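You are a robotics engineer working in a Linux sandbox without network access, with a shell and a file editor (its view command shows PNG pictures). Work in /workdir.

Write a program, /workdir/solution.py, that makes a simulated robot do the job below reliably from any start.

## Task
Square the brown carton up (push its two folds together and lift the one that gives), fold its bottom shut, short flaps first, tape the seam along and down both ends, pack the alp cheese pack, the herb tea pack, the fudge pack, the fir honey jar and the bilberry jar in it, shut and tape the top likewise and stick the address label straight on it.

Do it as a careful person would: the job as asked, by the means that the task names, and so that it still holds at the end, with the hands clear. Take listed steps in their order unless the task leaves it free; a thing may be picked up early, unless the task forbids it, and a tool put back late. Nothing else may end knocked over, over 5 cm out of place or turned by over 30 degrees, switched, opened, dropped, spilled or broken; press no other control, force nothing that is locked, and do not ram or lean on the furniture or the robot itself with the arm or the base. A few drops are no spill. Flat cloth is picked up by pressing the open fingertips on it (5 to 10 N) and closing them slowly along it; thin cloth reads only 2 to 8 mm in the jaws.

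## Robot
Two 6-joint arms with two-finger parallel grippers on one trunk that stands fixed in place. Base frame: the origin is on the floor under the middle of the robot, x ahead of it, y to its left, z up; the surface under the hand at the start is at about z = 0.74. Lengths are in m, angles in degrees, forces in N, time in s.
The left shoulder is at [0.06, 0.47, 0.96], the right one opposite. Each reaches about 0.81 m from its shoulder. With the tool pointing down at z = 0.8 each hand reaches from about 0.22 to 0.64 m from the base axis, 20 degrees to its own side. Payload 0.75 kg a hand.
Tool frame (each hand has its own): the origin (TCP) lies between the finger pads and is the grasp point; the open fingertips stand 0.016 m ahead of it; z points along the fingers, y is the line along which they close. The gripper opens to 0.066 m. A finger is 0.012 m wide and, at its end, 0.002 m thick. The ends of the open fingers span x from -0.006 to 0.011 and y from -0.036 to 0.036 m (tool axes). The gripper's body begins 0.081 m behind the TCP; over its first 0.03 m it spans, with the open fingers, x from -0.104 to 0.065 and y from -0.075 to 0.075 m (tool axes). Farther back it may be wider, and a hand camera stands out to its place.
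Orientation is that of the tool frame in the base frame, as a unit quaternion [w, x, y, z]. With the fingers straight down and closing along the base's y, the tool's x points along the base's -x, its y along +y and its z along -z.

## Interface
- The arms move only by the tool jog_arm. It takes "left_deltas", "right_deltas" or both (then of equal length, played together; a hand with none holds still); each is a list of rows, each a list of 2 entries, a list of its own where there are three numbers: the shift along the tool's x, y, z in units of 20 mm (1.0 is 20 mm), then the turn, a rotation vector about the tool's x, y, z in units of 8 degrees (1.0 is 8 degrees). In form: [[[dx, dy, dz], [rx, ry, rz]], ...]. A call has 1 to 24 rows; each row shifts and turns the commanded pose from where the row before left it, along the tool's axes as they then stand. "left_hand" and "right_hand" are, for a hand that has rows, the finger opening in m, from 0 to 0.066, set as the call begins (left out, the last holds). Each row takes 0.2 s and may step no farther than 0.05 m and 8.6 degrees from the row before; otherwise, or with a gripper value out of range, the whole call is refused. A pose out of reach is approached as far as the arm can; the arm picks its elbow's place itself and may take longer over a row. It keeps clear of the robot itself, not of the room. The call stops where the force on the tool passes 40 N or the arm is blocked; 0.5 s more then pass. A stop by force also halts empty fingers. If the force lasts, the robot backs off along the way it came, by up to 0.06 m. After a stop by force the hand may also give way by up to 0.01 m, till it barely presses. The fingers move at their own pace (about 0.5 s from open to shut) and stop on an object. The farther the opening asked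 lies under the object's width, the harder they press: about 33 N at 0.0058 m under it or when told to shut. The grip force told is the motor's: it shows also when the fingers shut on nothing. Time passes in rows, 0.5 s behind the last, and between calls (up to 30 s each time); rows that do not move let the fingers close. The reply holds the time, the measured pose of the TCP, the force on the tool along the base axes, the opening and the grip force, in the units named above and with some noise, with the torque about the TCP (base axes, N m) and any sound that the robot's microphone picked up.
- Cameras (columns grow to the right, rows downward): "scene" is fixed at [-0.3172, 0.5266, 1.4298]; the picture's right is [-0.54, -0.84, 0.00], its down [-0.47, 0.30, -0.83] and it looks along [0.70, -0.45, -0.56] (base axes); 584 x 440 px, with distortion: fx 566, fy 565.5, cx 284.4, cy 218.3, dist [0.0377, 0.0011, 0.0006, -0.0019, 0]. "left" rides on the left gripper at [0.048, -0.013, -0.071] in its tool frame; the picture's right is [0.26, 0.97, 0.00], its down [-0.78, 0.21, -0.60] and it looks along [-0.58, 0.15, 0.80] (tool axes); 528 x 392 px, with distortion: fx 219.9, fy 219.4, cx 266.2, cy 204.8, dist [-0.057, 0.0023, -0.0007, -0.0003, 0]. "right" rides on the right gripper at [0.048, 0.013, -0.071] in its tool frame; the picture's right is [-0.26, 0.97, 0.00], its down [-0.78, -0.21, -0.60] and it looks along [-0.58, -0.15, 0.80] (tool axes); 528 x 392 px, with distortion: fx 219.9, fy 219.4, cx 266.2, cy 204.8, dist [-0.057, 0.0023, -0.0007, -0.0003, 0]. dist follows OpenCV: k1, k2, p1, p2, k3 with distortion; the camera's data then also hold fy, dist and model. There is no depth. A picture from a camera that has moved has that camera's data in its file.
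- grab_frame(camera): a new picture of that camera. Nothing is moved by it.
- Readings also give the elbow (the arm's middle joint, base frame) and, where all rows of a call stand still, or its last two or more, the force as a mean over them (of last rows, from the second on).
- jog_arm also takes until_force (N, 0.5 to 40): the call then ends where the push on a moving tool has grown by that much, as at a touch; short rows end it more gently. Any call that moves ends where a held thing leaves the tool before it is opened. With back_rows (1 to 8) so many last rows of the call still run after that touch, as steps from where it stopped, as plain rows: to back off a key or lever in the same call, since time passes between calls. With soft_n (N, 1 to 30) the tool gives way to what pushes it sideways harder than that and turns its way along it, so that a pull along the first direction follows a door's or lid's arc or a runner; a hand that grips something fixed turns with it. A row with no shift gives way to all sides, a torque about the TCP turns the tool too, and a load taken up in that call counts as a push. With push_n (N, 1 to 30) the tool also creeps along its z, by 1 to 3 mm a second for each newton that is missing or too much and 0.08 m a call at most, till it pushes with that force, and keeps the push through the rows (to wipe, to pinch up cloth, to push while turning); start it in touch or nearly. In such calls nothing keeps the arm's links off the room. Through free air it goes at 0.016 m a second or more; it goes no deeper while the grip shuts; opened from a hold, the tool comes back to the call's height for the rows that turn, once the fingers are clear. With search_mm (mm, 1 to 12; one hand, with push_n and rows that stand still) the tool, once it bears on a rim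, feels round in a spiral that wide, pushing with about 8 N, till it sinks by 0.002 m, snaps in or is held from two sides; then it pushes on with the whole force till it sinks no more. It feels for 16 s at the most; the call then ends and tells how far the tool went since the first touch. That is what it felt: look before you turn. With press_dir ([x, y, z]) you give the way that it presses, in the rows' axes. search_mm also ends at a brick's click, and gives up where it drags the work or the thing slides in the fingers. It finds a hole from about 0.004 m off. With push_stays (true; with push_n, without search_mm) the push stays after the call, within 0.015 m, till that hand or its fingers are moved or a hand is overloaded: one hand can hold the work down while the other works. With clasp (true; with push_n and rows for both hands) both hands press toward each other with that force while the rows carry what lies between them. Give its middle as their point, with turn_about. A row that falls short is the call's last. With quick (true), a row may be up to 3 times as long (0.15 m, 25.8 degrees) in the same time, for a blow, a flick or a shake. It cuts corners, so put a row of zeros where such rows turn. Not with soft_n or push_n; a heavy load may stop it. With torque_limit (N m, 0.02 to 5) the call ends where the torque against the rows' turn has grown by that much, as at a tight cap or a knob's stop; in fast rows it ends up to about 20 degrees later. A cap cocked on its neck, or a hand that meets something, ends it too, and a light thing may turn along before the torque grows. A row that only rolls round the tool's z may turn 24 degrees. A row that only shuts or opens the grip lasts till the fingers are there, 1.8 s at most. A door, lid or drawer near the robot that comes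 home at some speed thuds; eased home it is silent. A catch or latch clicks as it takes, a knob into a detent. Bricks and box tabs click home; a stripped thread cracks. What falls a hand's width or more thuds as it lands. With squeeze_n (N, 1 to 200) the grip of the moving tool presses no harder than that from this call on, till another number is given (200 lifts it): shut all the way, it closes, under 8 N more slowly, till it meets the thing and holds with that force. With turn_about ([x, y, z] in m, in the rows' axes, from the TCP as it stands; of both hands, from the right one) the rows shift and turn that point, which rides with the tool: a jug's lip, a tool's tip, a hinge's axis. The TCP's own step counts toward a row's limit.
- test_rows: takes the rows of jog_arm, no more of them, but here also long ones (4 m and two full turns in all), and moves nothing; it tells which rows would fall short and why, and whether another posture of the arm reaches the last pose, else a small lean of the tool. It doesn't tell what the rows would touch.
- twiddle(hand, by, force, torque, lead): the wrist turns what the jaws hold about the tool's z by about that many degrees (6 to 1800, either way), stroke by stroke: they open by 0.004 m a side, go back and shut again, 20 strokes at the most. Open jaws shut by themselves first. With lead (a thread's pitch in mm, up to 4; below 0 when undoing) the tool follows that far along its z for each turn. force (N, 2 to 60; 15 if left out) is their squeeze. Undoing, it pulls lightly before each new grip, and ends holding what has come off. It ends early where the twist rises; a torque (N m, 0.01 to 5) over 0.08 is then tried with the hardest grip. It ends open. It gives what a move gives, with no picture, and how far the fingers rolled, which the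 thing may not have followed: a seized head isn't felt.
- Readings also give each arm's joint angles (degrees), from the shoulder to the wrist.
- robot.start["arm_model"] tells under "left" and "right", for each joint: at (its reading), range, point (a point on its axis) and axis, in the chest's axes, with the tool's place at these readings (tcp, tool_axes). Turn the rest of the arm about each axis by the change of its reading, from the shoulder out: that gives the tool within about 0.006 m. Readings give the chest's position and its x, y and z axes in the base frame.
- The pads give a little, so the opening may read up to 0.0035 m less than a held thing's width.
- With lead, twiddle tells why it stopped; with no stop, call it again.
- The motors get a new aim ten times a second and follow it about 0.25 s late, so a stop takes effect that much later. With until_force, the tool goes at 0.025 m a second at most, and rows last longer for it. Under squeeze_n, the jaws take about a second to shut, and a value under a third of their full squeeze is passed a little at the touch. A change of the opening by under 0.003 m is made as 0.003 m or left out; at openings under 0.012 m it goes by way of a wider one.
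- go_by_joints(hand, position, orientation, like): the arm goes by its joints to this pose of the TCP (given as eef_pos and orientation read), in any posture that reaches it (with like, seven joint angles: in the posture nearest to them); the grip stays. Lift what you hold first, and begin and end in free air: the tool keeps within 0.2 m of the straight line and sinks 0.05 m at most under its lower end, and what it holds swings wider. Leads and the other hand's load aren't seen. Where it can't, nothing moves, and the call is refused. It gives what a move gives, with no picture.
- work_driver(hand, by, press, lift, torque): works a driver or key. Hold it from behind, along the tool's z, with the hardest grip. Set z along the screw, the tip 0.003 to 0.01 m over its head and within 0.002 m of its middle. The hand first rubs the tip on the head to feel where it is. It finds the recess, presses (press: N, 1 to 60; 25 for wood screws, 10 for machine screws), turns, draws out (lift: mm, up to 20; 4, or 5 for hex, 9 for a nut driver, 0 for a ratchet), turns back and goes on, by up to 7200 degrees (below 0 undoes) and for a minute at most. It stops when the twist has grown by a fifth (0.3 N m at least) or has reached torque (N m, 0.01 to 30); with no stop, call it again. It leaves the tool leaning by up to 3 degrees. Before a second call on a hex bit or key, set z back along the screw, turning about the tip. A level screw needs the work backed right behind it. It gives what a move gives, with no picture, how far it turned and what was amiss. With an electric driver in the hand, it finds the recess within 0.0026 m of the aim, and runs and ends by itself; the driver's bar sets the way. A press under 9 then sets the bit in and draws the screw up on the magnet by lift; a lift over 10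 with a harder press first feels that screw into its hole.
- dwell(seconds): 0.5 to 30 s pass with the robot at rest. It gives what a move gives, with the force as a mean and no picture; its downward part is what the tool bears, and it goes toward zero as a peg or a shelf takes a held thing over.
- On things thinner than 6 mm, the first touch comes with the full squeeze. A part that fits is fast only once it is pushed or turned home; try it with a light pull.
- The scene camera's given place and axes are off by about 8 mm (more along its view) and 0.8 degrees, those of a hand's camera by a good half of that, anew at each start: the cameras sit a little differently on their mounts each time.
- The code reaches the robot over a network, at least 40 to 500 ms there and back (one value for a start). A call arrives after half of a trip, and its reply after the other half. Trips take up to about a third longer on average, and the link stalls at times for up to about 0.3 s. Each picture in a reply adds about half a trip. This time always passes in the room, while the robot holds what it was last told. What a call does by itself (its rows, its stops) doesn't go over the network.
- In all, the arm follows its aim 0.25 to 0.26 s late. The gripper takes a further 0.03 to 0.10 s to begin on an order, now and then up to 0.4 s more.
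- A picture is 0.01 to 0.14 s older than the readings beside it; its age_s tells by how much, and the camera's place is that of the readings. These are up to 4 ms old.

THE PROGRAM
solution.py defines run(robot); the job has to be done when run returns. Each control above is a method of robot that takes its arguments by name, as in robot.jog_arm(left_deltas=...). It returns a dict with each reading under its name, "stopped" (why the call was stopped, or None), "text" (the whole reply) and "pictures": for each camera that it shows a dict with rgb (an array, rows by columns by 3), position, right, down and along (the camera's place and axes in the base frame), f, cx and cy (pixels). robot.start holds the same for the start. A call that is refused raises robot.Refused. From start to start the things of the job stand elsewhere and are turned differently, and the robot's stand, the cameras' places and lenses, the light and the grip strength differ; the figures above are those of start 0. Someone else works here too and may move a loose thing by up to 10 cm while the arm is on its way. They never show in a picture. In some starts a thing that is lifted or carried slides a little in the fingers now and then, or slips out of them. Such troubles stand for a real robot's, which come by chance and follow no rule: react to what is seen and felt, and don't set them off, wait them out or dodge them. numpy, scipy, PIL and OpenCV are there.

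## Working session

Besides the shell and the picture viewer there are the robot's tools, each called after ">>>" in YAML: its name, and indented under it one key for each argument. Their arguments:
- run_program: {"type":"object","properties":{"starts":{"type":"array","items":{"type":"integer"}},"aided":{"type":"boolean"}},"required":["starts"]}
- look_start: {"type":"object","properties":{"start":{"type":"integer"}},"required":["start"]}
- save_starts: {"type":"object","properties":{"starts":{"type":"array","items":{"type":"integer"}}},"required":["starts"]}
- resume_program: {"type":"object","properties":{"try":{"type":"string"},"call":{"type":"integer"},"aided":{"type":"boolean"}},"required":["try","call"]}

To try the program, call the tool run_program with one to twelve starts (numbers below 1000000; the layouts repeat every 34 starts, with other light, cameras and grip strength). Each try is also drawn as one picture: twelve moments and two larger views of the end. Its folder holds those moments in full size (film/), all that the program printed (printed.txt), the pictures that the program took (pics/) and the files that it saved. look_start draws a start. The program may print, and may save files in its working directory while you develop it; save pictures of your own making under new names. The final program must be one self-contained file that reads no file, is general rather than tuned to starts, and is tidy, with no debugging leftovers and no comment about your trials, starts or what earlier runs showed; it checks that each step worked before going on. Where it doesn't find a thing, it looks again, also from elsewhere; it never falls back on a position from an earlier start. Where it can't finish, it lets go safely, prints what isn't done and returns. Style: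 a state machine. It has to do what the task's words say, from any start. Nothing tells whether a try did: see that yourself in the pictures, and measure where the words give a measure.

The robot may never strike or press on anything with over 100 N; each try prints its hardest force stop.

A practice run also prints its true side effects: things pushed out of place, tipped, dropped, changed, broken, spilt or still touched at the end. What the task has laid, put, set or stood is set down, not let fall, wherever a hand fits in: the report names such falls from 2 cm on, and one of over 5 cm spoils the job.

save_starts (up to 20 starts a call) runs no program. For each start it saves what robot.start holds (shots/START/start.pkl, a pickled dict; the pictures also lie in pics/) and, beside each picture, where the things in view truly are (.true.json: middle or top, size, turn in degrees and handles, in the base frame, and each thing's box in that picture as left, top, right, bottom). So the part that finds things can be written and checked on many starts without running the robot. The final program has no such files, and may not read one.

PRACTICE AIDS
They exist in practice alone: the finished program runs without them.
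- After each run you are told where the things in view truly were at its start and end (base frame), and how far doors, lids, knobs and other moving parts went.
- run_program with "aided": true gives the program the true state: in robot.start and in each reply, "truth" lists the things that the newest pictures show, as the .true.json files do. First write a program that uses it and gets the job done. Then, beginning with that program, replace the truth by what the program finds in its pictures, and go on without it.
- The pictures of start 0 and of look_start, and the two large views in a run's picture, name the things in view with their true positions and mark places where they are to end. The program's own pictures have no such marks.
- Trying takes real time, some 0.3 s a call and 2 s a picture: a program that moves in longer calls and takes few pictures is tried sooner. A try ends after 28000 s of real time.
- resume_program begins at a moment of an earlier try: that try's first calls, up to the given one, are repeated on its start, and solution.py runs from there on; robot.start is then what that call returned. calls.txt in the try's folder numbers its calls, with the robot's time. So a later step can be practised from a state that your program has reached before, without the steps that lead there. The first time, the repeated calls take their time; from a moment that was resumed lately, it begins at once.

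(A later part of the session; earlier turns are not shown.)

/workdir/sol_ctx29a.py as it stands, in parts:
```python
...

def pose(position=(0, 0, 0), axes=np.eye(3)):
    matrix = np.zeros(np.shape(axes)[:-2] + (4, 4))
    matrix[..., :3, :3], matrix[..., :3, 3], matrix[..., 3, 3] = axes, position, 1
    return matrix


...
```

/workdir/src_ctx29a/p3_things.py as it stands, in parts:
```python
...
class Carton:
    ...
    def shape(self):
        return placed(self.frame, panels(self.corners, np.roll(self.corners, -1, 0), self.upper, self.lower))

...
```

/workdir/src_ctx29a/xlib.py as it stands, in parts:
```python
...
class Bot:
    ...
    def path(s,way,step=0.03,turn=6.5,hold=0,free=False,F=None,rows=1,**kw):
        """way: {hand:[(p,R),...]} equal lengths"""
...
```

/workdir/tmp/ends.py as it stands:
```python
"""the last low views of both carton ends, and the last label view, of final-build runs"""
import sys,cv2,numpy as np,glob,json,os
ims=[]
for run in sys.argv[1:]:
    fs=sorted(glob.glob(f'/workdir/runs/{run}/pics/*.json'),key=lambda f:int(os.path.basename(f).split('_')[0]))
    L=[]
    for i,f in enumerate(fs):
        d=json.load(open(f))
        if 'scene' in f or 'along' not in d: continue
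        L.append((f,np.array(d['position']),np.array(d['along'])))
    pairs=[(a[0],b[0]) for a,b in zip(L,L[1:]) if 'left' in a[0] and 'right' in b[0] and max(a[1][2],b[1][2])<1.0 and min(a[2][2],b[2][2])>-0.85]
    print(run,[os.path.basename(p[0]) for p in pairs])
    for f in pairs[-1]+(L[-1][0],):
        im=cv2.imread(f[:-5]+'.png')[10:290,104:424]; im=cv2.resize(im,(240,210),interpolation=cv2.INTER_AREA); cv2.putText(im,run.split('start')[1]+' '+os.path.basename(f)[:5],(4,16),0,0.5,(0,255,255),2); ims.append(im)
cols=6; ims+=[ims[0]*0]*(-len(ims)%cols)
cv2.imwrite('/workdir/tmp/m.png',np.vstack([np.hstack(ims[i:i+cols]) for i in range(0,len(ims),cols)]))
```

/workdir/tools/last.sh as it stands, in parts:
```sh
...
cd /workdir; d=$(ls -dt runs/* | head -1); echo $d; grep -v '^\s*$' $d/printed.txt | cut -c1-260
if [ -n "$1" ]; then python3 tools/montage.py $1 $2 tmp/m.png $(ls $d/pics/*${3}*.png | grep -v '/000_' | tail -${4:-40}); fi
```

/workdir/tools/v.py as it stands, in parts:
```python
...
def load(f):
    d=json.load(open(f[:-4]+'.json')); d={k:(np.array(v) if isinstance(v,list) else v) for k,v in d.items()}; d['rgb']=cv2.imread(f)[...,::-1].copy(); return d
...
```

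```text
truly, at the start (base frame, m): brown carton middle [0.418, 0.185, 0.742], turned -90.0 degrees; alp cheese pack middle [0.325, 0.599, 0.761], turned 145.0 degrees; brown carton inside top [0.368, 0.185, 0.828], turned -90.0 degrees; herb tea pack middle [0.349, 0.374, 0.762], turned -170.0 degrees; fudge pack middle [0.542, 0.551, 0.756], turned 47.0 degrees; fir honey jar middle [0.304, 0.496, 0.764], turned -117.0 degrees; bilberry jar middle [0.449, 0.589, 0.764], turned -148.0 degrees; address label middle [0.393, -0.35, 0.815], turned -90.0 degrees; brown carton back bottom flap middle [0.319, 0.015, 0.752], turned to 0.0 degrees (shut 90.0, open 0.0); brown carton back wall middle [0.418, 0.015, 0.752], turned to 178.0 degrees (shut 90.0, open 0.0); brown carton front bottom flap middle [0.319, 0.185, 0.742], turned to 0.0 degrees (shut 90.0, open 0.0); brown carton left bottom flap middle [0.323, 0.22, 0.749], turned to 0.0 degrees (shut 90.0, open 0.0); brown carton back top flap middle [0.517, 0.015, 0.752], turned to 0.0 degrees (shut 90.0, open 0.0); brown carton left wall middle [0.418, 0.22, 0.749], turned to 2.0 degrees (shut 90.0, open 0.0); red tape gun middle [0.432, -0.193, 0.769], turned 5.0 degrees; brown carton front top flap middle [0.517, 0.185, 0.742], turned to 0.0 degrees (shut 90.0, open 0.0)
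truly, at the end (base frame, m): brown carton middle [0.405, 0.086, 0.797], turned -20.0 degrees; address label middle [0.362, -0.032, 0.855], turned 70.0 degrees; label feeder middle [0.419, -0.35, 0.777], turned -90.0 degrees; red tape gun middle [0.452, -0.214, 0.769], turned -1.0 degrees; brown carton back wall middle [0.346, -0.077, 0.797], turned to 90.3 degrees (shut 90.0, open 0.0); brown carton front top flap middle [0.39, 0.045, 0.853], turned to 90.2 degrees (shut 90.0, open 0.0); brown carton back top flap middle [0.361, -0.037, 0.853], turned to 90.3 degrees (shut 90.0, open 0.0); brown carton left top flap middle [0.301, 0.031, 0.849], turned to 90.0 degrees (shut 90.0, open 0.0); brown carton right top flap middle [0.449, -0.022, 0.849], turned to 90.0 degrees (shut 90.0, open 0.0); brown carton left wall middle [0.261, 0.046, 0.797], turned to 89.7 degrees (shut 90.0, open 0.0)
truly, parts that move: brown carton back bottom flap turns from 90 (shut) to 0 (open) degrees: 0 at the start, -2.5 to 90.3 on the way, 90 at the end; brown carton back wall turns from 90 (shut) to 0 (open) degrees: 178 at the start, 45 to 178 on the way, 90.3 at the end; brown carton front bottom flap turns from 90 (shut) to 0 (open) degrees: 0 at the start, -1.5 to 90.3 on the way, 90 at the end; brown carton left bottom flap turns from 90 (shut) to 0 (open) degrees: 0 at the start, 0 to 139.5 on the way, 89.7 at the end; brown carton back top flap turns from 90 (shut) to 0 (open) degrees: 0 at the start, -86 to 90.3 on the way, 90.3 at the end; brown carton left wall turns from 90 (shut) to 0 (open) degrees: 2 at the start, 2 to 135 on the way, 89.7 at the end; brown carton front top flap turns from 90 (shut) to 0 (open) degrees: 0 at the start, -86.5 to 90.3 on the way, 90.2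 at the end; brown carton left top flap turns from 90 (shut) to 0 (open) degrees: 0 at the start, -86 to 127.1 on the way, 90 at the end
While trying to tape the seam: the arm stopped: stopped in row 11 (right hand): the arm was blocked; the commanded pose is now the measured one.
While trying to tape the seam: the arm stopped: stopped in row 11 (right hand): the arm was blocked; the commanded pose is now the measured one.

start 253: the program ran to its end; ended at 1221 s after 714 calls; force stops 0; side effects: none; picture: runs/121_start253/film.png
truly, at the start (base frame, m): brown carton middle [0.418, 0.085, 0.742], turned -90.0 degrees; alp cheese pack middle [0.35, 0.277, 0.761], turned -29.0 degrees; brown carton inside top [0.368, 0.085, 0.828], turned -90.0 degrees; herb tea pack middle [0.566, 0.399, 0.762], turned 177.0 degrees; fudge pack middle [0.483, 0.263, 0.756], turned -72.0 degrees; fir honey jar middle [0.596, 0.279, 0.764], turned -1.0 degrees; bilberry jar middle [0.281, 0.399, 0.764], turned -2.0 degrees; address label middle [0.393, -0.45, 0.815], turned -90.0 degrees; brown carton back bottom flap middle [0.319, -0.085, 0.752], turned to 0.0 degrees (shut 90.0, open 0.0); brown carton back wall middle [0.418, -0.085, 0.752], turned to 178.0 degrees (shut 90.0, open 0.0); brown carton front bottom flap middle [0.319, 0.085, 0.742], turned to 0.0 degrees (shut 90.0, open 0.0); brown carton left bottom flap middle [0.323, 0.12, 0.749], turned to 0.0 degrees (shut 90.0, open 0.0); brown carton left wall middle [0.418, 0.12, 0.749], turned to 2.0 degrees (shut 90.0, open 0.0); brown carton back top flap middle [0.517, -0.085, 0.752], turned to 0.0 degrees (shut 90.0, open 0.0); brown carton front top flap middle [0.517, 0.085, 0.742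], turned to 0.0 degrees (shut 90.0, open 0.0); brown carton left top flap middle [0.513, 0.12, 0.749], turned to 0.0 degrees (shut 90.0, open 0.0)
truly, at the end (base frame, m): brown carton middle [0.405, 0.052, 0.797], turned -26.0 degrees; address label middle [0.351, -0.061, 0.855], turned 63.0 degrees; label feeder middle [0.419, -0.451, 0.777], turned -90.0 degrees; red tape gun middle [0.444, -0.293, 0.769], turned 5.0 degrees; brown carton back wall middle [0.33, -0.105, 0.797], turned to 90.8 degrees (shut 90.0, open 0.0); brown carton back top flap middle [0.349, -0.066, 0.853], turned to 90.2 degrees (shut 90.0, open 0.0); brown carton right top flap middle [0.438, -0.062, 0.849], turned to 89.9 degrees (shut 90.0, open 0.0); brown carton right wall middle [0.477, -0.08, 0.797], turned to 89.2 degrees (shut 90.0, open 0.0); brown carton front top flap middle [0.386, 0.013, 0.853], turned to 90.2 degrees (shut 90.0, open 0.0); brown carton left top flap middle [0.297, 0.008, 0.849], turned to 89.9 degrees (shut 90.0, open 0.0); brown carton back bottom flap middle [0.349, -0.066, 0.742], turned to 90.0 degrees (shut 90.0, open 0.0); brown carton left wall middle [0.258, 0.027, 0.797], turned to 89.2 degrees (shut 90.0, open 0.0)
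truly, parts that move: brown carton back bottom flap turns from 90 (shut) to 0 (open) degrees: 0 at the start, -2.5 to 90.3 on the way, 90 at the end; brown carton back wall turns from 90 (shut) to 0 (open) degrees: 178 at the start, 45 to 178 on the way, 90.8 at the end; brown carton front bottom flap turns from 90 (shut) to 0 (open) degrees: 0 at the start, -1.2 to 90.3 on the way, 90 at the end; brown carton left bottom flap turns from 90 (shut) to 0 (open) degrees: 0 at the start, 0 to 148.4 on the way, 89.7 at the end; brown carton left wall turns from 90 (shut) to 0 (open) degrees: 2 at the start, 2 to 135 on the way, 89.2 at the end; brown carton back top flap turns from 90 (shut) to 0 (open) degrees: 0 at the start, -85.5 to 90.3 on the way, 90.2 at the end; brown carton front top flap turns from 90 (shut) to 0 (open) degrees: 0 at the start, -82 to 90.3 on the way, 90.2 at the end; brown carton left top flap turns from 90 (shut) to 0 (open) degrees: 0 at the start, -85.3 to 127 on the way, 89.9 at the end

start 255: the program ran to its end; ended at 1291 s after 710 calls; force stops 0; side effects: none; picture: runs/121_start255/film.png
truly, at the start (base frame, m): brown carton middle [0.402, 0.043, 0.742], turned -69.0 degrees; alp cheese pack middle [0.471, 0.334, 0.761], turned -125.0 degrees; brown carton inside top [0.356, 0.025, 0.828], turned -69.0 degrees; herb tea pack middle [0.599, 0.166, 0.762], turned 148.0 degrees; fudge pack middle [0.626, 0.328, 0.756], turned -129.0 degrees; fir honey jar middle [0.365, 0.278, 0.764], turned 106.0 degrees; bilberry jar middle [0.624, 0.428, 0.764], turned -74.0 degrees; address label middle [0.46, -0.502, 0.815], turned -110.0 degrees; brown carton back bottom flap middle [0.372, -0.151, 0.752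], turned to 0.0 degrees (shut 90.0, open 0.0); brown carton front bottom flap middle [0.31, 0.007, 0.742], turned to 0.0 degrees (shut 90.0, open 0.0); brown carton left bottom flap middle [0.301, 0.041, 0.749], turned to 0.0 degrees (shut 90.0, open 0.0); brown carton back wall middle [0.464, -0.115, 0.752], turned to 178.0 degrees (shut 90.0, open 0.0); brown carton left wall middle [0.389, 0.076, 0.749], turned to 2.0 degrees (shut 90.0, open 0.0); brown carton right bottom flap middle [0.388, -0.183, 0.745], turned to -0.0 degrees (shut 90.0, open 0.0); brown carton right wall middle [0.477, -0.148, 0.745], turned to 2.0 degrees (shut 90.0, open 0.0); brown carton back top flap middle [0.556, -0.079, 0.752], turned to 0.0 degrees (shut 90.0, open 0.0)
truly, at the end (base frame, m): brown carton middle [0.403, 0.051, 0.797], turned -27.0 degrees; address label middle [0.347, -0.065, 0.855], turned 63.0 degrees; label feeder middle [0.484, -0.511, 0.777], turned -110.0 degrees; red tape gun middle [0.525, -0.334, 0.769], turned -2.0 degrees; brown carton back wall middle [0.329, -0.106, 0.797], turned to 92.0 degrees (shut 90.0, open 0.0); brown carton back top flap middle [0.349, -0.068, 0.853], turned to 90.2 degrees (shut 90.0, open 0.0); brown carton right wall middle [0.475, -0.083, 0.797], turned to 88.0 degrees (shut 90.0, open 0.0); brown carton front top flap middle [0.383, 0.012, 0.853], turned to 90.2 degrees (shut 90.0, open 0.0); brown carton left top flap middle [0.297, 0.009, 0.849], turned to 89.9 degrees (shut 90.0, open 0.0); brown carton left wall middle [0.257, 0.028, 0.797], turned to 88.0 degrees (shut 90.0, open 0.0); brown carton back bottom flap middle [0.349, -0.068, 0.742], turned to 90.0 degrees (shut 90.0, open 0.0)
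truly, parts that move: brown carton back bottom flap turns from 90 (shut) to 0 (open) degrees: 0 at the start, -2.6 to 90.3 on the way, 90 at the end; brown carton front bottom flap turns from 90 (shut) to 0 (open) degrees: 0 at the start, -1.5 to 90.3 on the way, 90 at the end; brown carton left bottom flap turns from 90 (shut) to 0 (open) degrees: 0 at the start, 0 to 140.3 on the way, 89.7 at the end; brown carton back wall turns from 90 (shut) to 0 (open) degrees: 178 at the start, 45 to 178 on the way, 92 at the end; brown carton left wall turns from 90 (shut) to 0 (open) degrees: 2 at the start, 2 to 135 on the way, 88 at the end; brown carton right bottom flap turns from 90 (shut) to 0 (open) degrees: -0 at the start, -0 to 147.5 on the way, 89.7 at the end; brown carton right wall turns from 90 (shut) to 0 (open) degrees: 2 at the start, 2 to 135 on the way, 88 at the end; brown carton back top flap turns from 90 (shut) to 0 (open) degrees: 0 at the start, -84 to 90.3 on the way, 90.2 at the end

start 256: the program ran to its end; ended at 1267 s after 701 calls; force stops 0; side effects: none; picture: runs/121_start256/film.png
truly, at the start (base frame, m): brown carton middle [0.406, 0.202, 0.742], turned -105.0 degrees; alp cheese pack middle [0.287, 0.506, 0.761], turned -31.0 degrees; brown carton inside top [0.358, 0.215, 0.828], turned -105.0 degrees; herb tea pack middle [0.595, 0.359, 0.762], turned 116.0 degrees; fudge pack middle [0.412, 0.472, 0.756], turned 167.0 degrees; fir honey jar middle [0.423, 0.58, 0.764], turned -157.0 degrees; bilberry jar middle [0.568, 0.466, 0.764], turned -91.0 degrees; address label middle [0.41, -0.445, 0.815], turned -85.0 degrees; brown carton back bottom flap middle [0.266, 0.065, 0.752], turned to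 0.0 degrees (shut 90.0, open 0.0); brown carton back wall middle [0.361, 0.038, 0.752], turned to 178.0 degrees (shut 90.0, open 0.0); brown carton back top flap middle [0.456, 0.012, 0.752], turned to 0.0 degrees (shut 90.0, open 0.0); brown carton front bottom flap middle [0.311, 0.228, 0.742], turned to 0.0 degrees (shut 90.0, open 0.0); brown carton left bottom flap middle [0.324, 0.261, 0.749], turned to 0.0 degrees (shut 90.0, open 0.0); brown carton left wall middle [0.416, 0.236, 0.749], turned to 2.0 degrees (shut 90.0, open 0.0); brown carton front top flap middle [0.501, 0.176, 0.742], turned to 0.0 degrees (shut 90.0, open 0.0); brown carton left top flap middle [0.507, 0.21, 0.749], turned to 0.0 degrees (shut 90.0, open 0.0)
truly, at the end (base frame, m): brown carton middle [0.395, 0.056, 0.797], turned -26.0 degrees; address label middle [0.339, -0.061, 0.855], turned 63.0 degrees; label feeder middle [0.436, -0.443, 0.777], turned -85.0 degrees; red tape gun middle [0.53, -0.278, 0.769], turned 2.0 degrees; brown carton back wall middle [0.323, -0.102, 0.797], turned to 91.1 degrees (shut 90.0, open 0.0); brown carton back top flap middle [0.342, -0.063, 0.853], turned to 90.2 degrees (shut 90.0, open 0.0); brown carton right top flap middle [0.43, -0.058, 0.849], turned to 89.9 degrees (shut 90.0, open 0.0); brown carton front top flap middle [0.377, 0.017, 0.853], turned to 90.2 degrees (shut 90.0, open 0.0); brown carton left top flap middle [0.289, 0.012, 0.849], turned to 89.9 degrees (shut 90.0, open 0.0); brown carton right wall middle [0.469, -0.076, 0.797], turned to 88.9 degrees (shut 90.0, open 0.0); brown carton left wall middle [0.249, 0.03, 0.797], turned to 88.9 degrees (shut 90.0, open 0.0)
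truly, parts that move: brown carton back bottom flap turns from 90 (shut) to 0 (open) degrees: 0 at the start, -2.5 to 90.4 on the way, 90 at the end; brown carton back wall turns from 90 (shut) to 0 (open) degrees: 178 at the start, 45 to 178 on the way, 91.1 at the end; brown carton back top flap turns from 90 (shut) to 0 (open) degrees: 0 at the start, -85 to 90.3 on the way, 90.2 at the end; brown carton front bottom flap turns from 90 (shut) to 0 (open) degrees: 0 at the start, 0 to 90.4 on the way, 90 at the end; brown carton left bottom flap turns from 90 (shut) to 0 (open) degrees: 0 at the start, 0 to 143.9 on the way, 89.7 at the end; brown carton left wall turns from 90 (shut) to 0 (open) degrees: 2 at the start, 2 to 135 on the way, 88.9 at the end; brown carton front top flap turns from 90 (shut) to 0 (open) degrees: 0 at the start, -78.5 to 90.3 on the way, 90.2 at the end; brown carton left top flap turns from 90 (shut) to 0 (open) degrees: 0 at the start, -85.9 to 127 on the way, 89.9 at the end

start 257: the program ran to its end; ended at 1101 s after 573 calls; force stops 0; side effects: none; picture: runs/121_start257/film.png
truly, at the start (base frame, m): brown carton middle [0.454, 0.193, 0.742], turned -85.0 degrees; alp cheese pack middle [0.413, 0.384, 0.761], turned 50.0 degrees; brown carton inside top [0.405, 0.189, 0.828], turned -85.0 degrees; herb tea pack middle [0.594, 0.365, 0.762], turned -34.0 degrees; fudge pack middle [0.616, 0.505, 0.756], turned 20.0 degrees; fir honey jar middle [0.458, 0.491, 0.764], turned 47.0 degrees; bilberry jar middle [0.714, 0.472, 0.764], turned -84.0 degrees; address label middle [0.527, -0.366, 0.815], turned -110.0 degrees; brown carton back bottom flap middle [0.37, 0.015, 0.752], turned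 to 0.0 degrees (shut 90.0, open 0.0); brown carton front bottom flap middle [0.355, 0.184, 0.742], turned to 0.0 degrees (shut 90.0, open 0.0); brown carton back wall middle [0.468, 0.023, 0.752], turned to 178.0 degrees (shut 90.0, open 0.0); brown carton left bottom flap middle [0.356, 0.22, 0.749], turned to 0.0 degrees (shut 90.0, open 0.0); brown carton left wall middle [0.451, 0.228, 0.749], turned to 2.0 degrees (shut 90.0, open 0.0); brown carton back top flap middle [0.567, 0.032, 0.752], turned to 0.0 degrees (shut 90.0, open 0.0); brown carton front top flap middle [0.552, 0.201, 0.742], turned to 0.0 degrees (shut 90.0, open 0.0); brown carton left top flap middle [0.546, 0.236, 0.749], turned to 0.0 degrees (shut 90.0, open 0.0)
truly, at the end (base frame, m): brown carton middle [0.407, 0.051, 0.797], turned -26.0 degrees; alp cheese pack middle [0.448, -0.037, 0.768], turned 153.0 degrees; herb tea pack middle [0.323, 0.031, 0.77], turned -115.0 degrees; fudge pack middle [0.351, -0.059, 0.76], turned -115.0 degrees; fir honey jar middle [0.416, -0.104, 0.772], turned 66.0 degrees; bilberry jar middle [0.392, 0.217, 0.765], turned 98.0 degrees; address label middle [0.527, -0.366, 0.815], turned -110.0 degrees; brown carton back top flap middle [0.325, -0.135, 0.885], turned to -43.2 degrees (shut 90.0, open 0.0); label feeder middle [0.551, -0.375, 0.777], turned -110.0 degrees; brown carton front top flap middle [0.42, 0.078, 0.884], turned to -44.3 degrees (shut 90.0, open 0.0); brown carton back wall middle [0.338, -0.108, 0.797], turned to 92.3 degrees (shut 90.0, open 0.0); brown carton right top flap middle [0.51, -0.094, 0.88], turned to -45.1 degrees (shut 90.0, open 0.0); brown carton left top flap middle [0.233, 0.037, 0.878], turned to -48.5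 degrees (shut 90.0, open 0.0); brown carton right wall middle [0.482, -0.082, 0.797], turned to 87.7 degrees (shut 90.0, open 0.0); brown carton left wall middle [0.263, 0.024, 0.797], turned to 87.7 degrees (shut 90.0, open 0.0); brown carton back bottom flap middle [0.356, -0.069, 0.742], turned to 90.1 degrees (shut 90.0, open 0.0)
truly, parts that move: brown carton back bottom flap turns from 90 (shut) to 0 (open) degrees: 0 at the start, -2.6 to 90.3 on the way, 90.1 at the end; brown carton front bottom flap turns from 90 (shut) to 0 (open) degrees: 0 at the start, -1.5 to 90.3 on the way, 90.1 at the end; brown carton back wall turns from 90 (shut) to 0 (open) degrees: 178 at the start, 45 to 178 on the way, 92.3 at the end; brown carton left bottom flap turns from 90 (shut) to 0 (open) degrees: 0 at the start, 0 to 140.5 on the way, 89.8 at the end; brown carton left wall turns from 90 (shut) to 0 (open) degrees: 2 at the start, 2 to 135 on the way, 87.7 at the end; brown carton back top flap turns from 90 (shut) to 0 (open) degrees: 0 at the start, -81.1 to 1.7 on the way, -43.2 at the end; brown carton front top flap turns from 90 (shut) to 0 (open) degrees: 0 at the start, -82.6 to 3.9 on the way, -44.3 at the end; brown carton left top flap turns from 90 (shut) to 0 (open) degrees: 0 at the start, -90 to 0 on the way, -48.5 at the end
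While trying to pack the goods: the bilberry jar does not go down into its slot.
While trying to pack the goods: the bilberry jar does not go down into its slot.
While trying to pack the goods: the bilberry jar does not go down into its slot.
While trying to pack the goods: the bilberry jar does not go down into its slot.
Giving up at the carton's top, with 4 of 5 goods packed. Not done: pack the goods, and all that follows it.

start 258: the program ran to its end; ended at 1515 s after 758 calls; force stops 0; side effects: none; picture: runs/121_start258/film.png
truly, at the start (base frame, m): brown carton middle [0.466, 0.204, 0.742], turned -101.0 degrees; alp cheese pack middle [0.271, 0.341, 0.761], turned -90.0 degrees; brown carton inside top [0.417, 0.213, 0.828], turned -101.0 degrees; herb tea pack middle [0.403, 0.4, 0.762], turned -87.0 degrees; fudge pack middle [0.39, 0.507, 0.756], turned -147.0 degrees; fir honey jar middle [0.272, 0.543, 0.764], turned 2.0 degrees; bilberry jar middle [0.531, 0.507, 0.764], turned 172.0 degrees; address label middle [0.416, -0.367, 0.815], turned -81.0 degrees; brown carton back bottom flap middle [0.338, 0.055, 0.752], turned to 0.0 degrees (shut 90.0, open 0.0); brown carton back wall middle [0.435, 0.037, 0.752], turned to 178.0 degrees (shut 90.0, open 0.0); red tape gun middle [0.406, -0.166, 0.769], turned 7.0 degrees; brown carton front bottom flap middle [0.369, 0.222, 0.742], turned to 0.0 degrees (shut 90.0, open 0.0); brown carton back top flap middle [0.532, 0.019, 0.752], turned to 0.0 degrees (shut 90.0, open 0.0); brown carton left bottom flap middle [0.379, 0.256, 0.749], turned to 0.0 degrees (shut 90.0, open 0.0); brown carton left wall middle [0.472, 0.238, 0.749], turned to 2.0 degrees (shut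 90.0, open 0.0); brown carton front top flap middle [0.563, 0.186, 0.742], turned to 0.0 degrees (shut 90.0, open 0.0)
truly, at the end (base frame, m): brown carton middle [0.405, 0.14, 0.797], turned -25.0 degrees; address label middle [0.356, 0.025, 0.855], turned 65.0 degrees; label feeder middle [0.442, -0.363, 0.777], turned -81.0 degrees; brown carton front top flap middle [0.387, 0.101, 0.853], turned to 90.2 degrees (shut 90.0, open 0.0); brown carton left top flap middle [0.299, 0.095, 0.849], turned to 90.0 degrees (shut 90.0, open 0.0); red tape gun middle [0.408, -0.166, 0.769], turned 1.0 degrees; brown carton left wall middle [0.259, 0.113, 0.797], turned to 89.1 degrees (shut 90.0, open 0.0); brown carton back top flap middle [0.352, 0.021, 0.853], turned to 90.2 degrees (shut 90.0, open 0.0); brown carton right top flap middle [0.441, 0.027, 0.849], turned to 90.0 degrees (shut 90.0, open 0.0); brown carton back wall middle [0.334, -0.018, 0.797], turned to 90.9 degrees (shut 90.0, open 0.0)
truly, parts that move: brown carton back bottom flap turns from 90 (shut) to 0 (open) degrees: 0 at the start, -3 to 90.5 on the way, 90 at the end; brown carton back wall turns from 90 (shut) to 0 (open) degrees: 178 at the start, 45 to 178 on the way, 90.9 at the end; brown carton front bottom flap turns from 90 (shut) to 0 (open) degrees: 0 at the start, 0 to 90.5 on the way, 90 at the end; brown carton back top flap turns from 90 (shut) to 0 (open) degrees: 0 at the start, -84.7 to 90.3 on the way, 90.2 at the end; brown carton left bottom flap turns from 90 (shut) to 0 (open) degrees: 0 at the start, 0 to 147.6 on the way, 89.7 at the end; brown carton left wall turns from 90 (shut) to 0 (open) degrees: 2 at the start, 2 to 135 on the way, 89.1 at the end; brown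 carton front top flap turns from 90 (shut) to 0 (open) degrees: 0 at the start, -86.3 to 90.3 on the way, 90.2 at the end; brown carton left top flap turns from 90 (shut) to 0 (open) degrees: 0 at the start, -88.5 to 127 on the way, 90 at the end
While trying to take up the goods: the arm stopped: stopped in row 8 (left hand): the held thing left the tool; the commanded pose is now the measured one.
```

```bash
cd /workdir; sed -n 1,118p src/p7_pack.py | grep -n -i -A22 "SLOTS\b" | head -90; sed -n '/def slot_ways/,$p' src/p7_pack.py | head -0; sed -n 228,383p src/p7_pack.py
```

```text
10:SLOTS = {"alp cheese pack": (-0.068, -0.026, 0, (-30, -18, 18, 30)), "herb tea pack": (0.07, -0.031, 90, (-24, -12, 0, 12)),
11-         "fudge pack": (0.008, 0.037, 90, (-18, -6, 6)), "fir honey jar": (-0.062, 0.044, 0, (-30, -18, 18)),
12-         "bilberry jar": (0.07, 0.05, 0, (-30, -12, 12))}
13-TILTS = range(-36, 37, 6)
14-RIGHTING = (-54, -45, -36, 36, 45, 54)      # the tilts from its axis at which a toppled jar can be taken and stood up
15-SPLAYED = -46               # where the top flaps rest once they are bent outward
16-PACKING = Carton(on_table(*TOP_PLACE) @ pose(SITTING * Z), upper=np.full(4, float(SPLAYED)))
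17-
18-
19-def clasping(frame, arm, pitch, height, back, swing, roll):
20-    """The open hand with one of the carton's upright corners between its fingertips."""
21-    slant = (52 if arm.name == "left" else 45) + swing
22-    outward, across = heading(-slant), heading(90 - slant)
23-    point = vec(END, -SIDE, height) + (back - OPEN / 2 * sin(2 * slant)) * outward + OPEN / 2 * cos(2 * slant) * across
24-    axes = spin(across, pitch) @ axes_from(-outward, -across) @ spin(Z, roll)
25-    return frame @ pose(axes=spin(Z, 90 + 90 * arm.mirror)) @ at_tip(point, axes)
26-
27-
28-def diagonal(frame):
29-    """The direction from the corner that the right hand clasps to that of the left."""
30-    return frame[:3, :3] @ unit(vec(END, -SIDE, 0))
31-
32-
    def sight_thing(self, thing, hand):
        """Measures a thing's place once more, from the posture in which it is about to be taken."""
        self.travel({self.left: hand}, {self.left: OPEN})
        seen = replace(thing)
        if seen.find(self.snap("left"), self.cells_round(thing, 0.02), self.hiders(thing), 0.95):
            thing.place[:2] += np.clip(seen.place - thing.place, -0.005, 0.005)[:2]

    def take(self, thing, slants, dislike):
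        """Takes up a thing with the left hand, at the easiest of some slants. One taken askew gets time to turn in the jaws."""
        body, left = self.body, self.left
        carton = replace(self.carton, upper=self.carton.upper - 15).blocks if self.carton else []
        grip = self.choose(left, lambda *grip: taking(thing, thing.place, gripping(thing, *grip)),
                           [(turn, *slant) for turn in turns_of(thing) for slant in slants], self.blocks(thing, carton=False) + carton,
                           lambda _, *slant: dislike(*slant), gap=OPEN, touching=False)
        say(thing.name, grip)
        self.grasp, askew = gripping(thing, *grip[:3]), any(grip[2:])
        if askew:
            self.sight_thing(thing, taking(thing, thing.place, gripping(thing, *grip))[0])
        above, goal = taking(thing, thing.place, gripping(thing, *grip))
        self.approach({left: goal}, {left: OPEN}, {left: 0.06 * Z}, lambda: self.confirm_thing(thing), 0.012)
        body.grip(left, 0, squeeze_n=thing.squeeze)
        body.stay(left, rows=3)
        self.hold_thing(thing)
        self.check_grip()
        if askew:
            body.move({left: shifted(goal, 0.016 * Z)}, step=0.002)
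        body.move({left: shifted(above, 0.02 * Z)}, step=0.012)

    def put_aside(self):
        """Sets the thing in the left hand down on the table, at the nearest free place from which it is easy to take.

        A toppled jar is stood up if it is held from the side of its lid. Otherwise it is laid so that it can be.
        """
        body, left, thing = self.body, self.left, self.taken
        thing.toppled = thing.toppled and -self.grasp[2, 2] < cos(max(RIGHTING) + 1)
        blocks = self.blocks()
        points = [vec(x, y, TABLE + 0.005) for x in np.arange(max(self.edge + 0.07, 0.28), 0.56, 0.025)
                  for y in np.arange(0.22, 0.53, 0.025)]
        clear = {tuple(point[:2]): room(point, blocks) for point in points}
        points = sorted(clear, key=lambda point: np.linalg.norm(point - left.tip[:2]) + 8 * max(0.11 - clear[point], 0))
        places = [(*point, yaw) for point in points[:40] if clear[point] > 0.06 for yaw in range(0, 360, 30)]
        place = self.choose(left, lambda *place: taking(thing, place, self.grasp), places, blocks,
                            lambda *place: 4 * self.taking_cost(thing, place) + points.index(place[:2]) / 60,
                            gap=OPEN, touching=True)
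        above, goal = taking(thing, place, self.grasp)
        say('aside', thing.name, np.round(place, 2), self.taking_cost(thing, place))
        self.approach({left: shifted(goal, 0.003 * Z)}, {}, {left: 0.06 * Z}, self.check_grip, 0.008)
        self.check_grip()
        body.grip(left, OPEN, squeeze_n=200)
        thing.place = vec(*place)
        self.loose.append(thing)
        self.hold_thing(None)
        body.move({left: above})

    def shift_thing(self, thing):
        if thing.toppled:
            self.take(thing, [(side * tilt, 0) for side in (-1, 1) for tilt in range(36, 136, 9)],
                      lambda tilt, _: 0 if tilt in RIGHTING else 1.5 + abs(abs(tilt) - 90) / 60)
        else:
            twists = [0] if thing.is_jar else [0, -12, 12]
            self.take(thing, list(itertools.product(range(-42, 43, 6), (0, -8, 8, -16, 16, -22, 22), twists)),
                      lambda tilt, lean, twist: abs(tilt) / 60 + (lean / 14) ** 2 + abs(twist) / 30)
        self.put_aside()

    def find_goods(self, thing):
        """Takes a close look at one of the goods. After a mishap a jar may lie on its side, and is then stood up."""
        for _ in range(5):
            if not (thing.is_jar and (thing.slipped or self.attempt) and self.lies_toppled(thing, self.left)):
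                return self.find_thing(thing, self.left)
            self.shift_thing(thing)
        raise Trouble(f"the {thing.name} does not stay upright")

    def gather(self):
        """While the table is still flat, moves the goods that would be hard to take once the open carton stands there."""
        def awkward(thing):
            return self.taking_cost(thing, thing.place) > 1.3

        if self.taken:
            self.put_aside()
        for thing in self.goods:
            if (thing.slipped or awkward(thing)) and self.attempt < 3:
                self.find_goods(thing)
                if awkward(thing):
                    self.shift_thing(thing)

    def pick(self):
        """Takes up the next of the goods at a tilt that also suits its slot. Failing that, it is moved to a better place."""
        thing = self.goods[self.packed]
        if self.taken:
            self.put_aside()
        self.find_goods(thing)
        costs = {}
        for tilt in TILTS:
            with suppress(Trouble):
                costs[tilt, 0] = self.ways_in(thing, gripping(thing, 0, tilt))[0][0]
        try:
            self.take(thing, costs, lambda tilt, _: costs[tilt, 0] + abs(tilt) / 100)
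        except NoWay:
            self.shift_thing(thing)
            raise

    def hold_thing(self, thing):
        """Notes that the left hand holds a thing, or nothing any more."""
        self.taken = thing
        if thing is None:
            return self.left.hold()
        reach = thing.high[0] - thing.high[1]
        self.left.hold(np.linalg.inv(self.grasp), vec(*[(x, 0, thing.high[2] / 2, 0.031) for x in (-reach, 0, reach)]),
                       1.5, 130 if thing.toppled else 40)
        self.loose.remove(thing)

    def holds_thing(self):
        """Whether the opening is the thing's width, or the height of a pack that has fallen on its side."""
        sizes = vec(2 * self.taken.high[1], self.taken.high[2])[:1 + self.taken.slipped]
        return np.abs(self.body.opening(self.left) + 0.001 - sizes).min() < 0.005

    def check_grip(self):
        if not self.holds_thing():
            raise Trouble(f"the {self.taken.name} is not in the hand")

    def lose_thing(self):
        """Notes that the thing has slipped out of the hand: into the carton, or else to be sought below it."""
        self.taken.place[:2], self.taken.slipped = self.left.tip[:2], True
        if self.upright and np.all(np.abs(within(self.carton.frame, self.left.tip)[:2]) < (END - 0.015, SIDE - 0.015)):
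            self.packed += 1
        else:
            self.loose.append(self.taken)
        self.hold_thing(None)

    def put(self):
        """Sets the thing in the left hand down in its slot."""
        body, left, thing = self.body, self.left, self.taken
        if thing is None:
            return self.after_packing()
        self.check_grip()
        self.inspect(flaps=3)
        self.travel({self.right: RESTING})
        goal = shifted(self.slot(thing, *self.ways_in(thing, self.grasp)[0][1]) @ self.grasp, 0.004 * Z)
        self.approach({left: shifted(goal, 0.062 * Z)}, {}, {left: 0.06 * Z}, self.confirm_carton)
        self.check_grip()
        body.trim(left)
        idle = body.force(left)[2]
        body.move({left: goal}, step=0.008, rest=2)
        say('lag', ((left.where - left.target)[:3, 3] * 1000).round(), body.force(left))
        if 1000 * (left.where - left.target)[2, 3] + body.force(left)[2] - idle > 17:
            raise Trouble(f"the {thing.name} does not go down into its slot")
        self.check_grip()
        body.grip(left, 2 * thing.high[1] + 0.008, squeeze_n=200)
        self.hold_thing(None)
        self.packed += 1
        body.move({left: [shifted(goal, 0.11 * Z), left.drawn_in(shifted(goal, 0.15 * Z))]}, step=0.015)
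        say('put', thing.name, true_thing(self, thing))
        return self.after_packing()

    def after_packing(self):
        return "pick" if self.packed < len(self.goods) else "fold_short_flaps"
```

View /workdir/runs/121_start257/film.png

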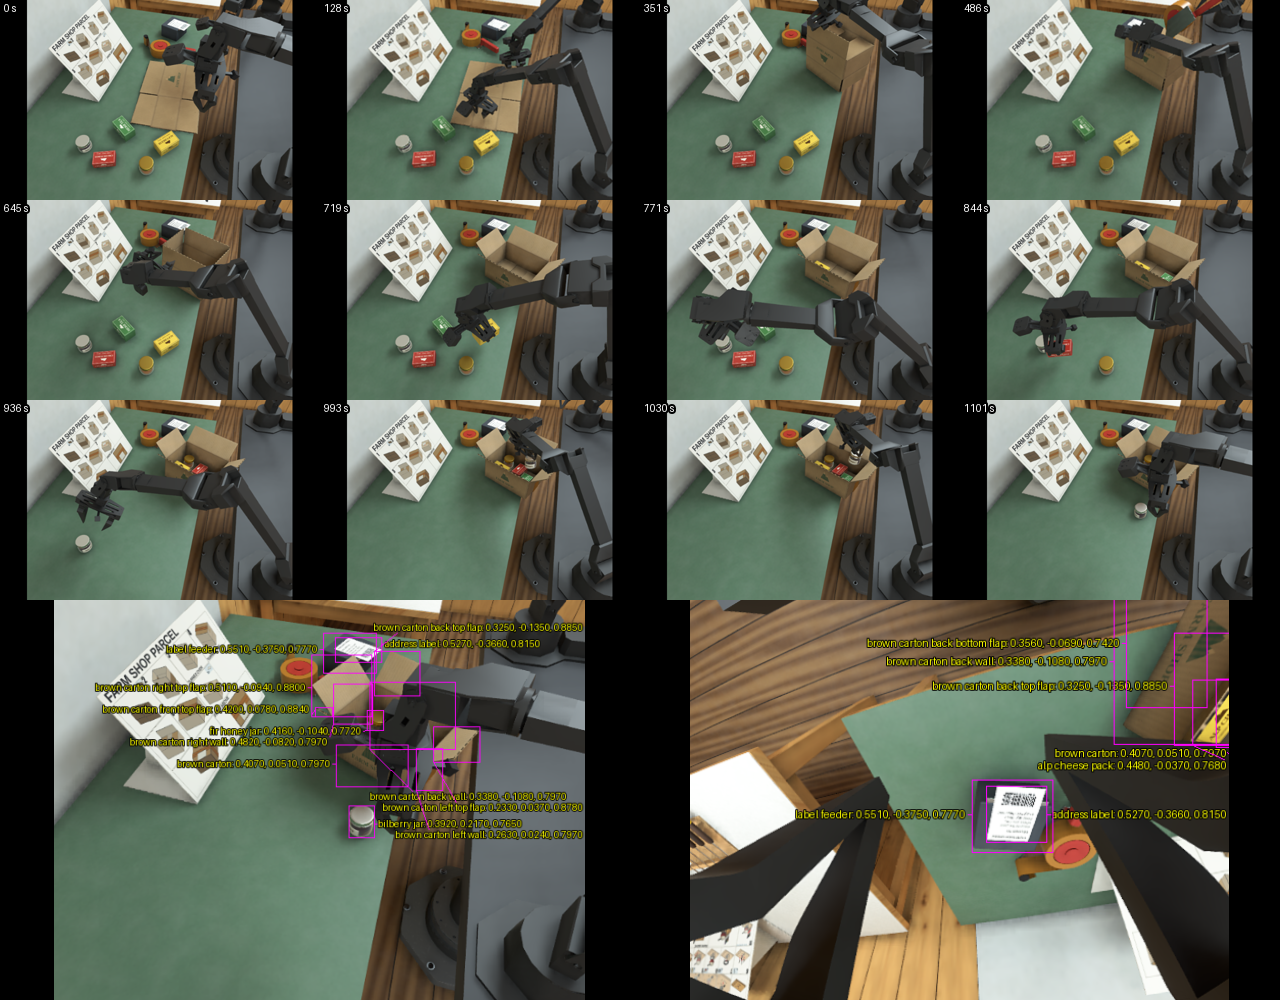

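```bash
cd /workdir && sed -n 186,227p src/p7_pack.py; grep -n "^def gripping" -A14 src/p7_pack.py;  ls runs/121_start257/pics/*.png | sed 's/.*\///; s/.png//' | sort -n | tail -48 | tr '\n' ' '; tail -75 runs/121_start257/calls.txt | awk '{printf "%s:%s:%s ", $1,$2,substr($4,1,1)}'; ls runs/121_start257/film; grep -n "^END\|^SIDE\|^TOP\|^WALL\|END, SIDE" src/p[0-3]*.py | head -5
```

```text
            if np.linalg.norm((start - goal)[:2, 3]) < 0.012 and abs(turn_between(start, goal)[2]) < 5:
                return
            self.draw(goal)
        raise Trouble("the carton does not stay where it is put")

    def splay(self):
        """Bends the top flaps outward, out of the hand's way."""
        if self.attempt:
            self.measure_flaps(0, 1, 2, 3)
        for first, flaps in (1, {self.left: 3, self.right: 1}), (0, {self.left: 0, self.right: 2}):
            angles = self.carton.upper[first::2]
            if max(angles) > -30:
                stages = [(angle, 0.068) for angle in np.linspace(max(angles) + 4, -88, 10)]
                self.push_flaps({arm: (flap, stages) for arm, flap in flaps.items()}, 1, 10)
                self.carton.upper[first::2] = SPLAYED
        self.measure_flaps(0, 1, 2, 3)
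        if max(self.carton.upper) > -30:
            raise Trouble("a flap still stands in the way")

    def slot(self, thing, turn=0, skew=0):
        """The frame in which a thing is let go in the carton. It may be skewed, to stand on one edge."""
        along, across, yaw, _ = SLOTS[thing.name]
        rest = pose((along, across, FLOOR + 0.02 + thing.high[1] * abs(sin(skew))), spin(Z, yaw + turn) @ spin(X, skew))
        return self.carton.frame @ rest @ pose(-0.02 * Z)

    def ways_in(self, thing, grasp):
        """The ranked ways to put a thing into its slot. The flaps give way, so they count as splayed farther."""
        def way(turn, skew):
            return [shifted(self.slot(thing, turn, skew) @ grasp, up * Z) for up in (0.125, 0.05, 0.004)]

        blocks = replace(self.carton, upper=self.carton.upper - 15).panel_blocks[:8]
        blocks += [Block.spanning(other.low, other.high, self.slot(other)) for other in self.goods[:self.packed]]
        return self.ranked(self.left, way, itertools.product(turns_of(thing), (0, -6, 6, -12, 12)), blocks,
                           lambda _, skew: abs(skew) / 30, gap=2 * thing.high[1] + 0.008, touching=self.taken is thing)

    def taking_cost(self, thing, place):
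        """How hard it will be to take a thing from a place, once the open carton stands ready."""
        blocks = self.blocks(thing, carton=False) + [Block(block.frame, block.half + 0.008) for block in PACKING.blocks]
        tilts = RIGHTING if thing.toppled else SLOTS[thing.name][3]
        ways = [taking(thing, place, gripping(thing, turn, tilt)) for turn in turns_of(thing) for tilt in tilts]
        return self.rate(self.left, ways, blocks, gap=OPEN, touching=self.taken is thing)[0].min()

33:def gripping(thing, turn, tilt, lean=0, twist=0):
34-    """The hand across a thing, in that thing's frame. It tilts along the thing, leans across it and twists off its sides.
35-
36-    A leaning hand goes lower, as far as the table allows, for its higher finger to get a hold.
37-    """
38-    height = thing.high[2] / 2 if thing.toppled else thing.high[2] - 0.011
39-    height = max(height - 0.024 * abs(sin(lean)), 0.007 + OPEN / 2 * abs(sin(lean)))
40-    return pose(height * Z, spin(Z, turn + twist) @ spin(Y, tilt) @ spin(X, lean) @ DOWN) @ pose(-0.009 * Z)
41-
42-
43-def taking(thing, place, grasp):
44-    """The hand over a thing at a place on the table, and round it."""
45-    return [shifted(thing.frame_at(place) @ grasp, up * Z) for up in (0.06, 0)]
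46-
47-
447_left 448_right 449_scene 458_left 459_scene 461_left 462_right 463_scene 471_right 472_scene 476_left 477_right 478_scene 488_left 489_scene 491_left 492_right 493_scene 499_right 500_scene 504_left 505_right 506_scene 517_left 518_scene 520_left 521_right 522_scene 530_right 531_scene 535_left 536_right 537_scene 549_right 550_scene 553_left 554_right 555_scene 567_right 568_scene 571_left 572_right 573_scene 585_right 586_scene 589_left 590_right 591_scene 499:964.3:j 500:970.1:j 501:971.4:j 502:971.7:g 503:972.0:g 504:972.4:g 505:973.8:j 506:974.9:j 507:977.2:j 508:978.3:j 509:979.5:j 510:982.4:j 511:984.1:j 512:986.5:j 513:987.6:j 514:988.7:j 515:992.2:j 516:992.4:g 517:992.8:g 518:996.4:j 519:997.9:j 520:998.1:g 521:998.5:g 522:998.8:g 523:1000.2:j 524:1001.3:j 525:1003.6:j 526:1004.8:j 527:1005.9:j 528:1008.6:j 529:1010.3:j 530:1012.7:j 531:1013.8:j 532:1015.0:j 533:1020.6:j 534:1020.8:g 535:1021.1:g 536:1027.0:j 537:1028.8:j 538:1029.0:g 539:1029.3:g 540:1029.7:g 541:1031.0:j 542:1032.2:j 543:1034.5:j 544:1035.7:j 545:1036.8:j 546:1039.5:j 547:1041.3:j 548:1043.7:j 549:1044.9:j 550:1046.0:j 551:1051.5:j 552:1051.8:g 553:1052.1:g 554:1057.8:j 555:1059.4:j 556:1059.6:g 557:1059.9:g 558:1060.3:g 559:1061.6:j 560:1062.8:j 561:1065.1:j 562:1066.2:j 563:1069.0:j 564:1070.7:j 565:1073.0:j 566:1074.2:j 567:1075.3:j 568:1084.7:j 569:1087.4:j 570:1089.5:j 571:1091.0:j 572:1096.6:j 573:1100.5:j 00_0s.png
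01_128s.png
02_351s.png
03_486s.png
04_645s.png
05_719s.png
06_771s.png
07_844s.png
08_936s.png
09_993s.png
10_1030s.png
11_1101s.png
src/p3_things.py:6:END, SIDE, TOP = HALF_LENGTH + BOARD / 2, HALF_WIDTH + BOARD / 2, HINGES[1] + BOARD     # the outside, once it is shut
src/p3_things.py:136:TOPPLED = pose((-0.0245, 0, 0.0255), spin(Y, 90))       # a jar's frame when it lies on its side, its lid toward x
```

```bash
cd /workdir && python3 - <<'EOF'
import cv2,numpy as np,glob,json
d='runs/121_start257/'
ims=[]
for n in ['520_left','530_right','535_left','553_left','589_left']:
    im=cv2.resize(cv2.imread(d+f'pics/{n}.png'),(420,312),interpolation=cv2.INTER_AREA); cv2.putText(im,n,(4,16),0,0.5,(0,255,255),2); ims.append(im)
    j=json.load(open(d+f'pics/{n}.json')); print(n,np.round(j['position'],3),np.round(j['along'],2))
im=cv2.imread(d+'film/09_993s.png'); print(im.shape); h,w=im.shape[:2]
ims.append(cv2.resize(im[int(0.05*h):int(0.55*h),int(0.42*w):int(0.92*w)],(420,312),interpolation=cv2.INTER_CUBIC))
cv2.imwrite('tmp/m.png',np.vstack([np.hstack(ims[:3]),np.hstack(ims[3:])]))
EOF
sed -n 1,9p src/p3_things.py; sed -n 1,9p src/p7_pack.py
```

```text
520_left [0.635 0.456 0.885] [ 0.89  0.16 -0.43]
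530_right [ 0.424 -0.328  1.098] [-0.19  0.47 -0.86]
535_left [0.346 0.02  0.96 ] [-0.53 -0.72 -0.44]
553_left [0.346 0.02  0.959] [-0.55 -0.73 -0.4 ]
589_left [0.351 0.015 0.951] [-0.66 -0.65 -0.37]
(400, 640, 3)

# ---------------------------------------------------------------- the things

HALF_LENGTH, HALF_WIDTH, FLAP, BOARD = 0.12175, 0.08675, 0.086, 0.0035
HINGES = vec(0.052, 0.056, 0.052, 0.056)        # from the middle of the walls: end, side, end, side
END, SIDE, TOP = HALF_LENGTH + BOARD / 2, HALF_WIDTH + BOARD / 2, HINGES[1] + BOARD     # the outside, once it is shut


def panels(starts, ends, upper, lower):


# ---------------------------------------------------------------- turning over and packing

CLASP = 13
TURNING = vec(0.37, -0.03, 0.97)
FLOOR = -HINGES[0] + BOARD / 2
# Where the goods go: along and across the seam, their turn, and tilts of the hand that are easy there.
# They stand staggered, which leaves room for the fingers.
```

View /workdir/tmp/m.png

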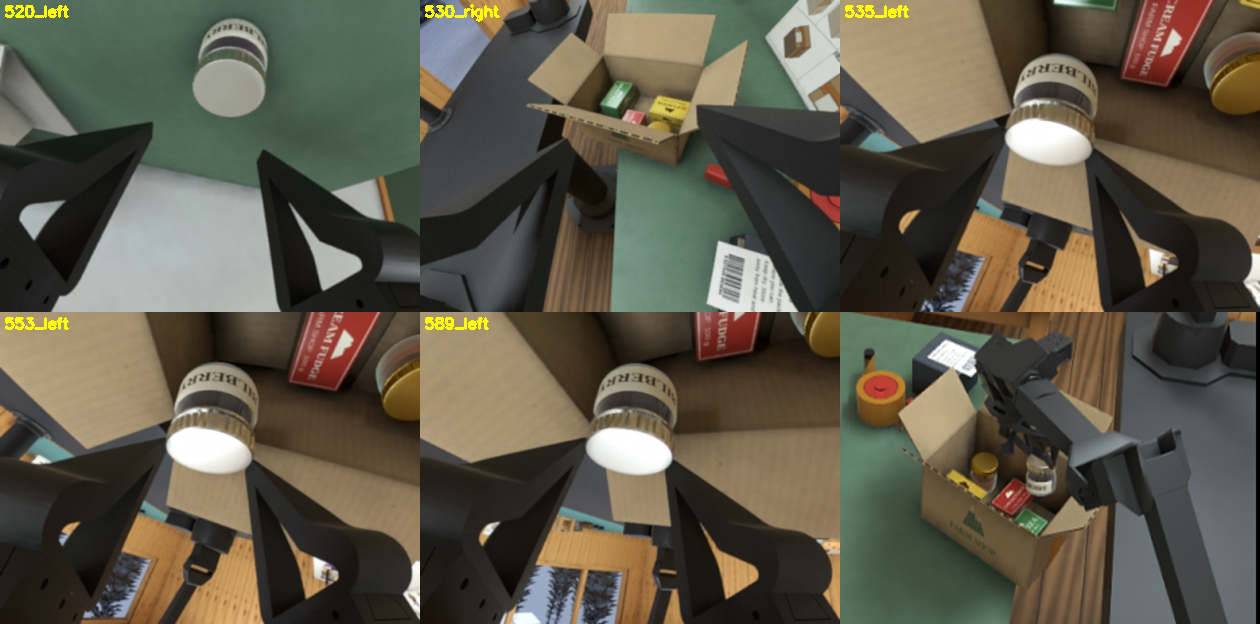

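```bash
cd /workdir && python3 - <<'EOF'
import cv2,numpy as np,glob,json,os
ims=[]
for run in ['257','256','255','253']:
    fs=sorted(glob.glob(f'runs/121_start{run}/pics/*_left.json'),key=lambda f:int(os.path.basename(f).split('_')[0]))
    got=[]
    for f in fs:
        j=json.load(open(f)); p=np.array(j['position']); n=int(os.path.basename(f).split('_')[0])
        if 380<n<620 and 0.92<p[2]<1.0 and abs(p[0]-0.35)<0.1 and abs(p[1])<0.12:
            im=cv2.imread(f[:-5]+'.png'); c=im[150:230,235:295].astype(int)
            if (c.min(2)>150).mean()>0.5 and abs(c[...,0].mean()-c[...,2].mean())<25: got.append(f)
    print(run,[os.path.basename(g)[:3] for g in got])
    if got:
        im=cv2.imread(got[0][:-5]+'.png')[40:330,110:420].copy(); cv2.putText(im,run,(4,16),0,0.5,(0,255,255),2); ims.append(im)
cv2.imwrite('tmp/m2.png',np.hstack(ims))
EOF
python3 tmp/ends.py 121_start{246,247,248,249,250,251,252,253,255,256,258} | cut -c1-90
```

```text
257 ['535', '553', '571', '589']
256 []
255 []
253 []
121_start246 ['015_left.json', '031_left.json', '044_left.json', '116_left.json', '135_lef
121_start247 ['012_left.json', '028_left.json', '041_left.json', '072_left.json', '094_lef
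121_start248 ['013_left.json', '029_left.json', '043_left.json', '075_left.json', '094_lef
121_start249 ['015_left.json', '031_left.json', '045_left.json', '115_left.json', '315_lef
121_start250 ['015_left.json', '031_left.json', '044_left.json', '061_left.json', '080_lef
121_start251 ['012_left.json', '028_left.json', '041_left.json', '058_left.json', '273_lef
121_start252 ['014_left.json', '030_left.json', '043_left.json', '073_left.json', '094_lef
121_start253 ['013_left.json', '028_left.json', '041_left.json', '071_left.json', '091_lef
121_start255 ['012_left.json', '028_left.json', '041_left.json', '071_left.json', '090_lef
121_start256 ['014_left.json', '030_left.json', '043_left.json', '059_left.json', '081_lef
121_start258 ['014_left.json', '030_left.json', '043_left.json', '074_left.json', '294_lef
```

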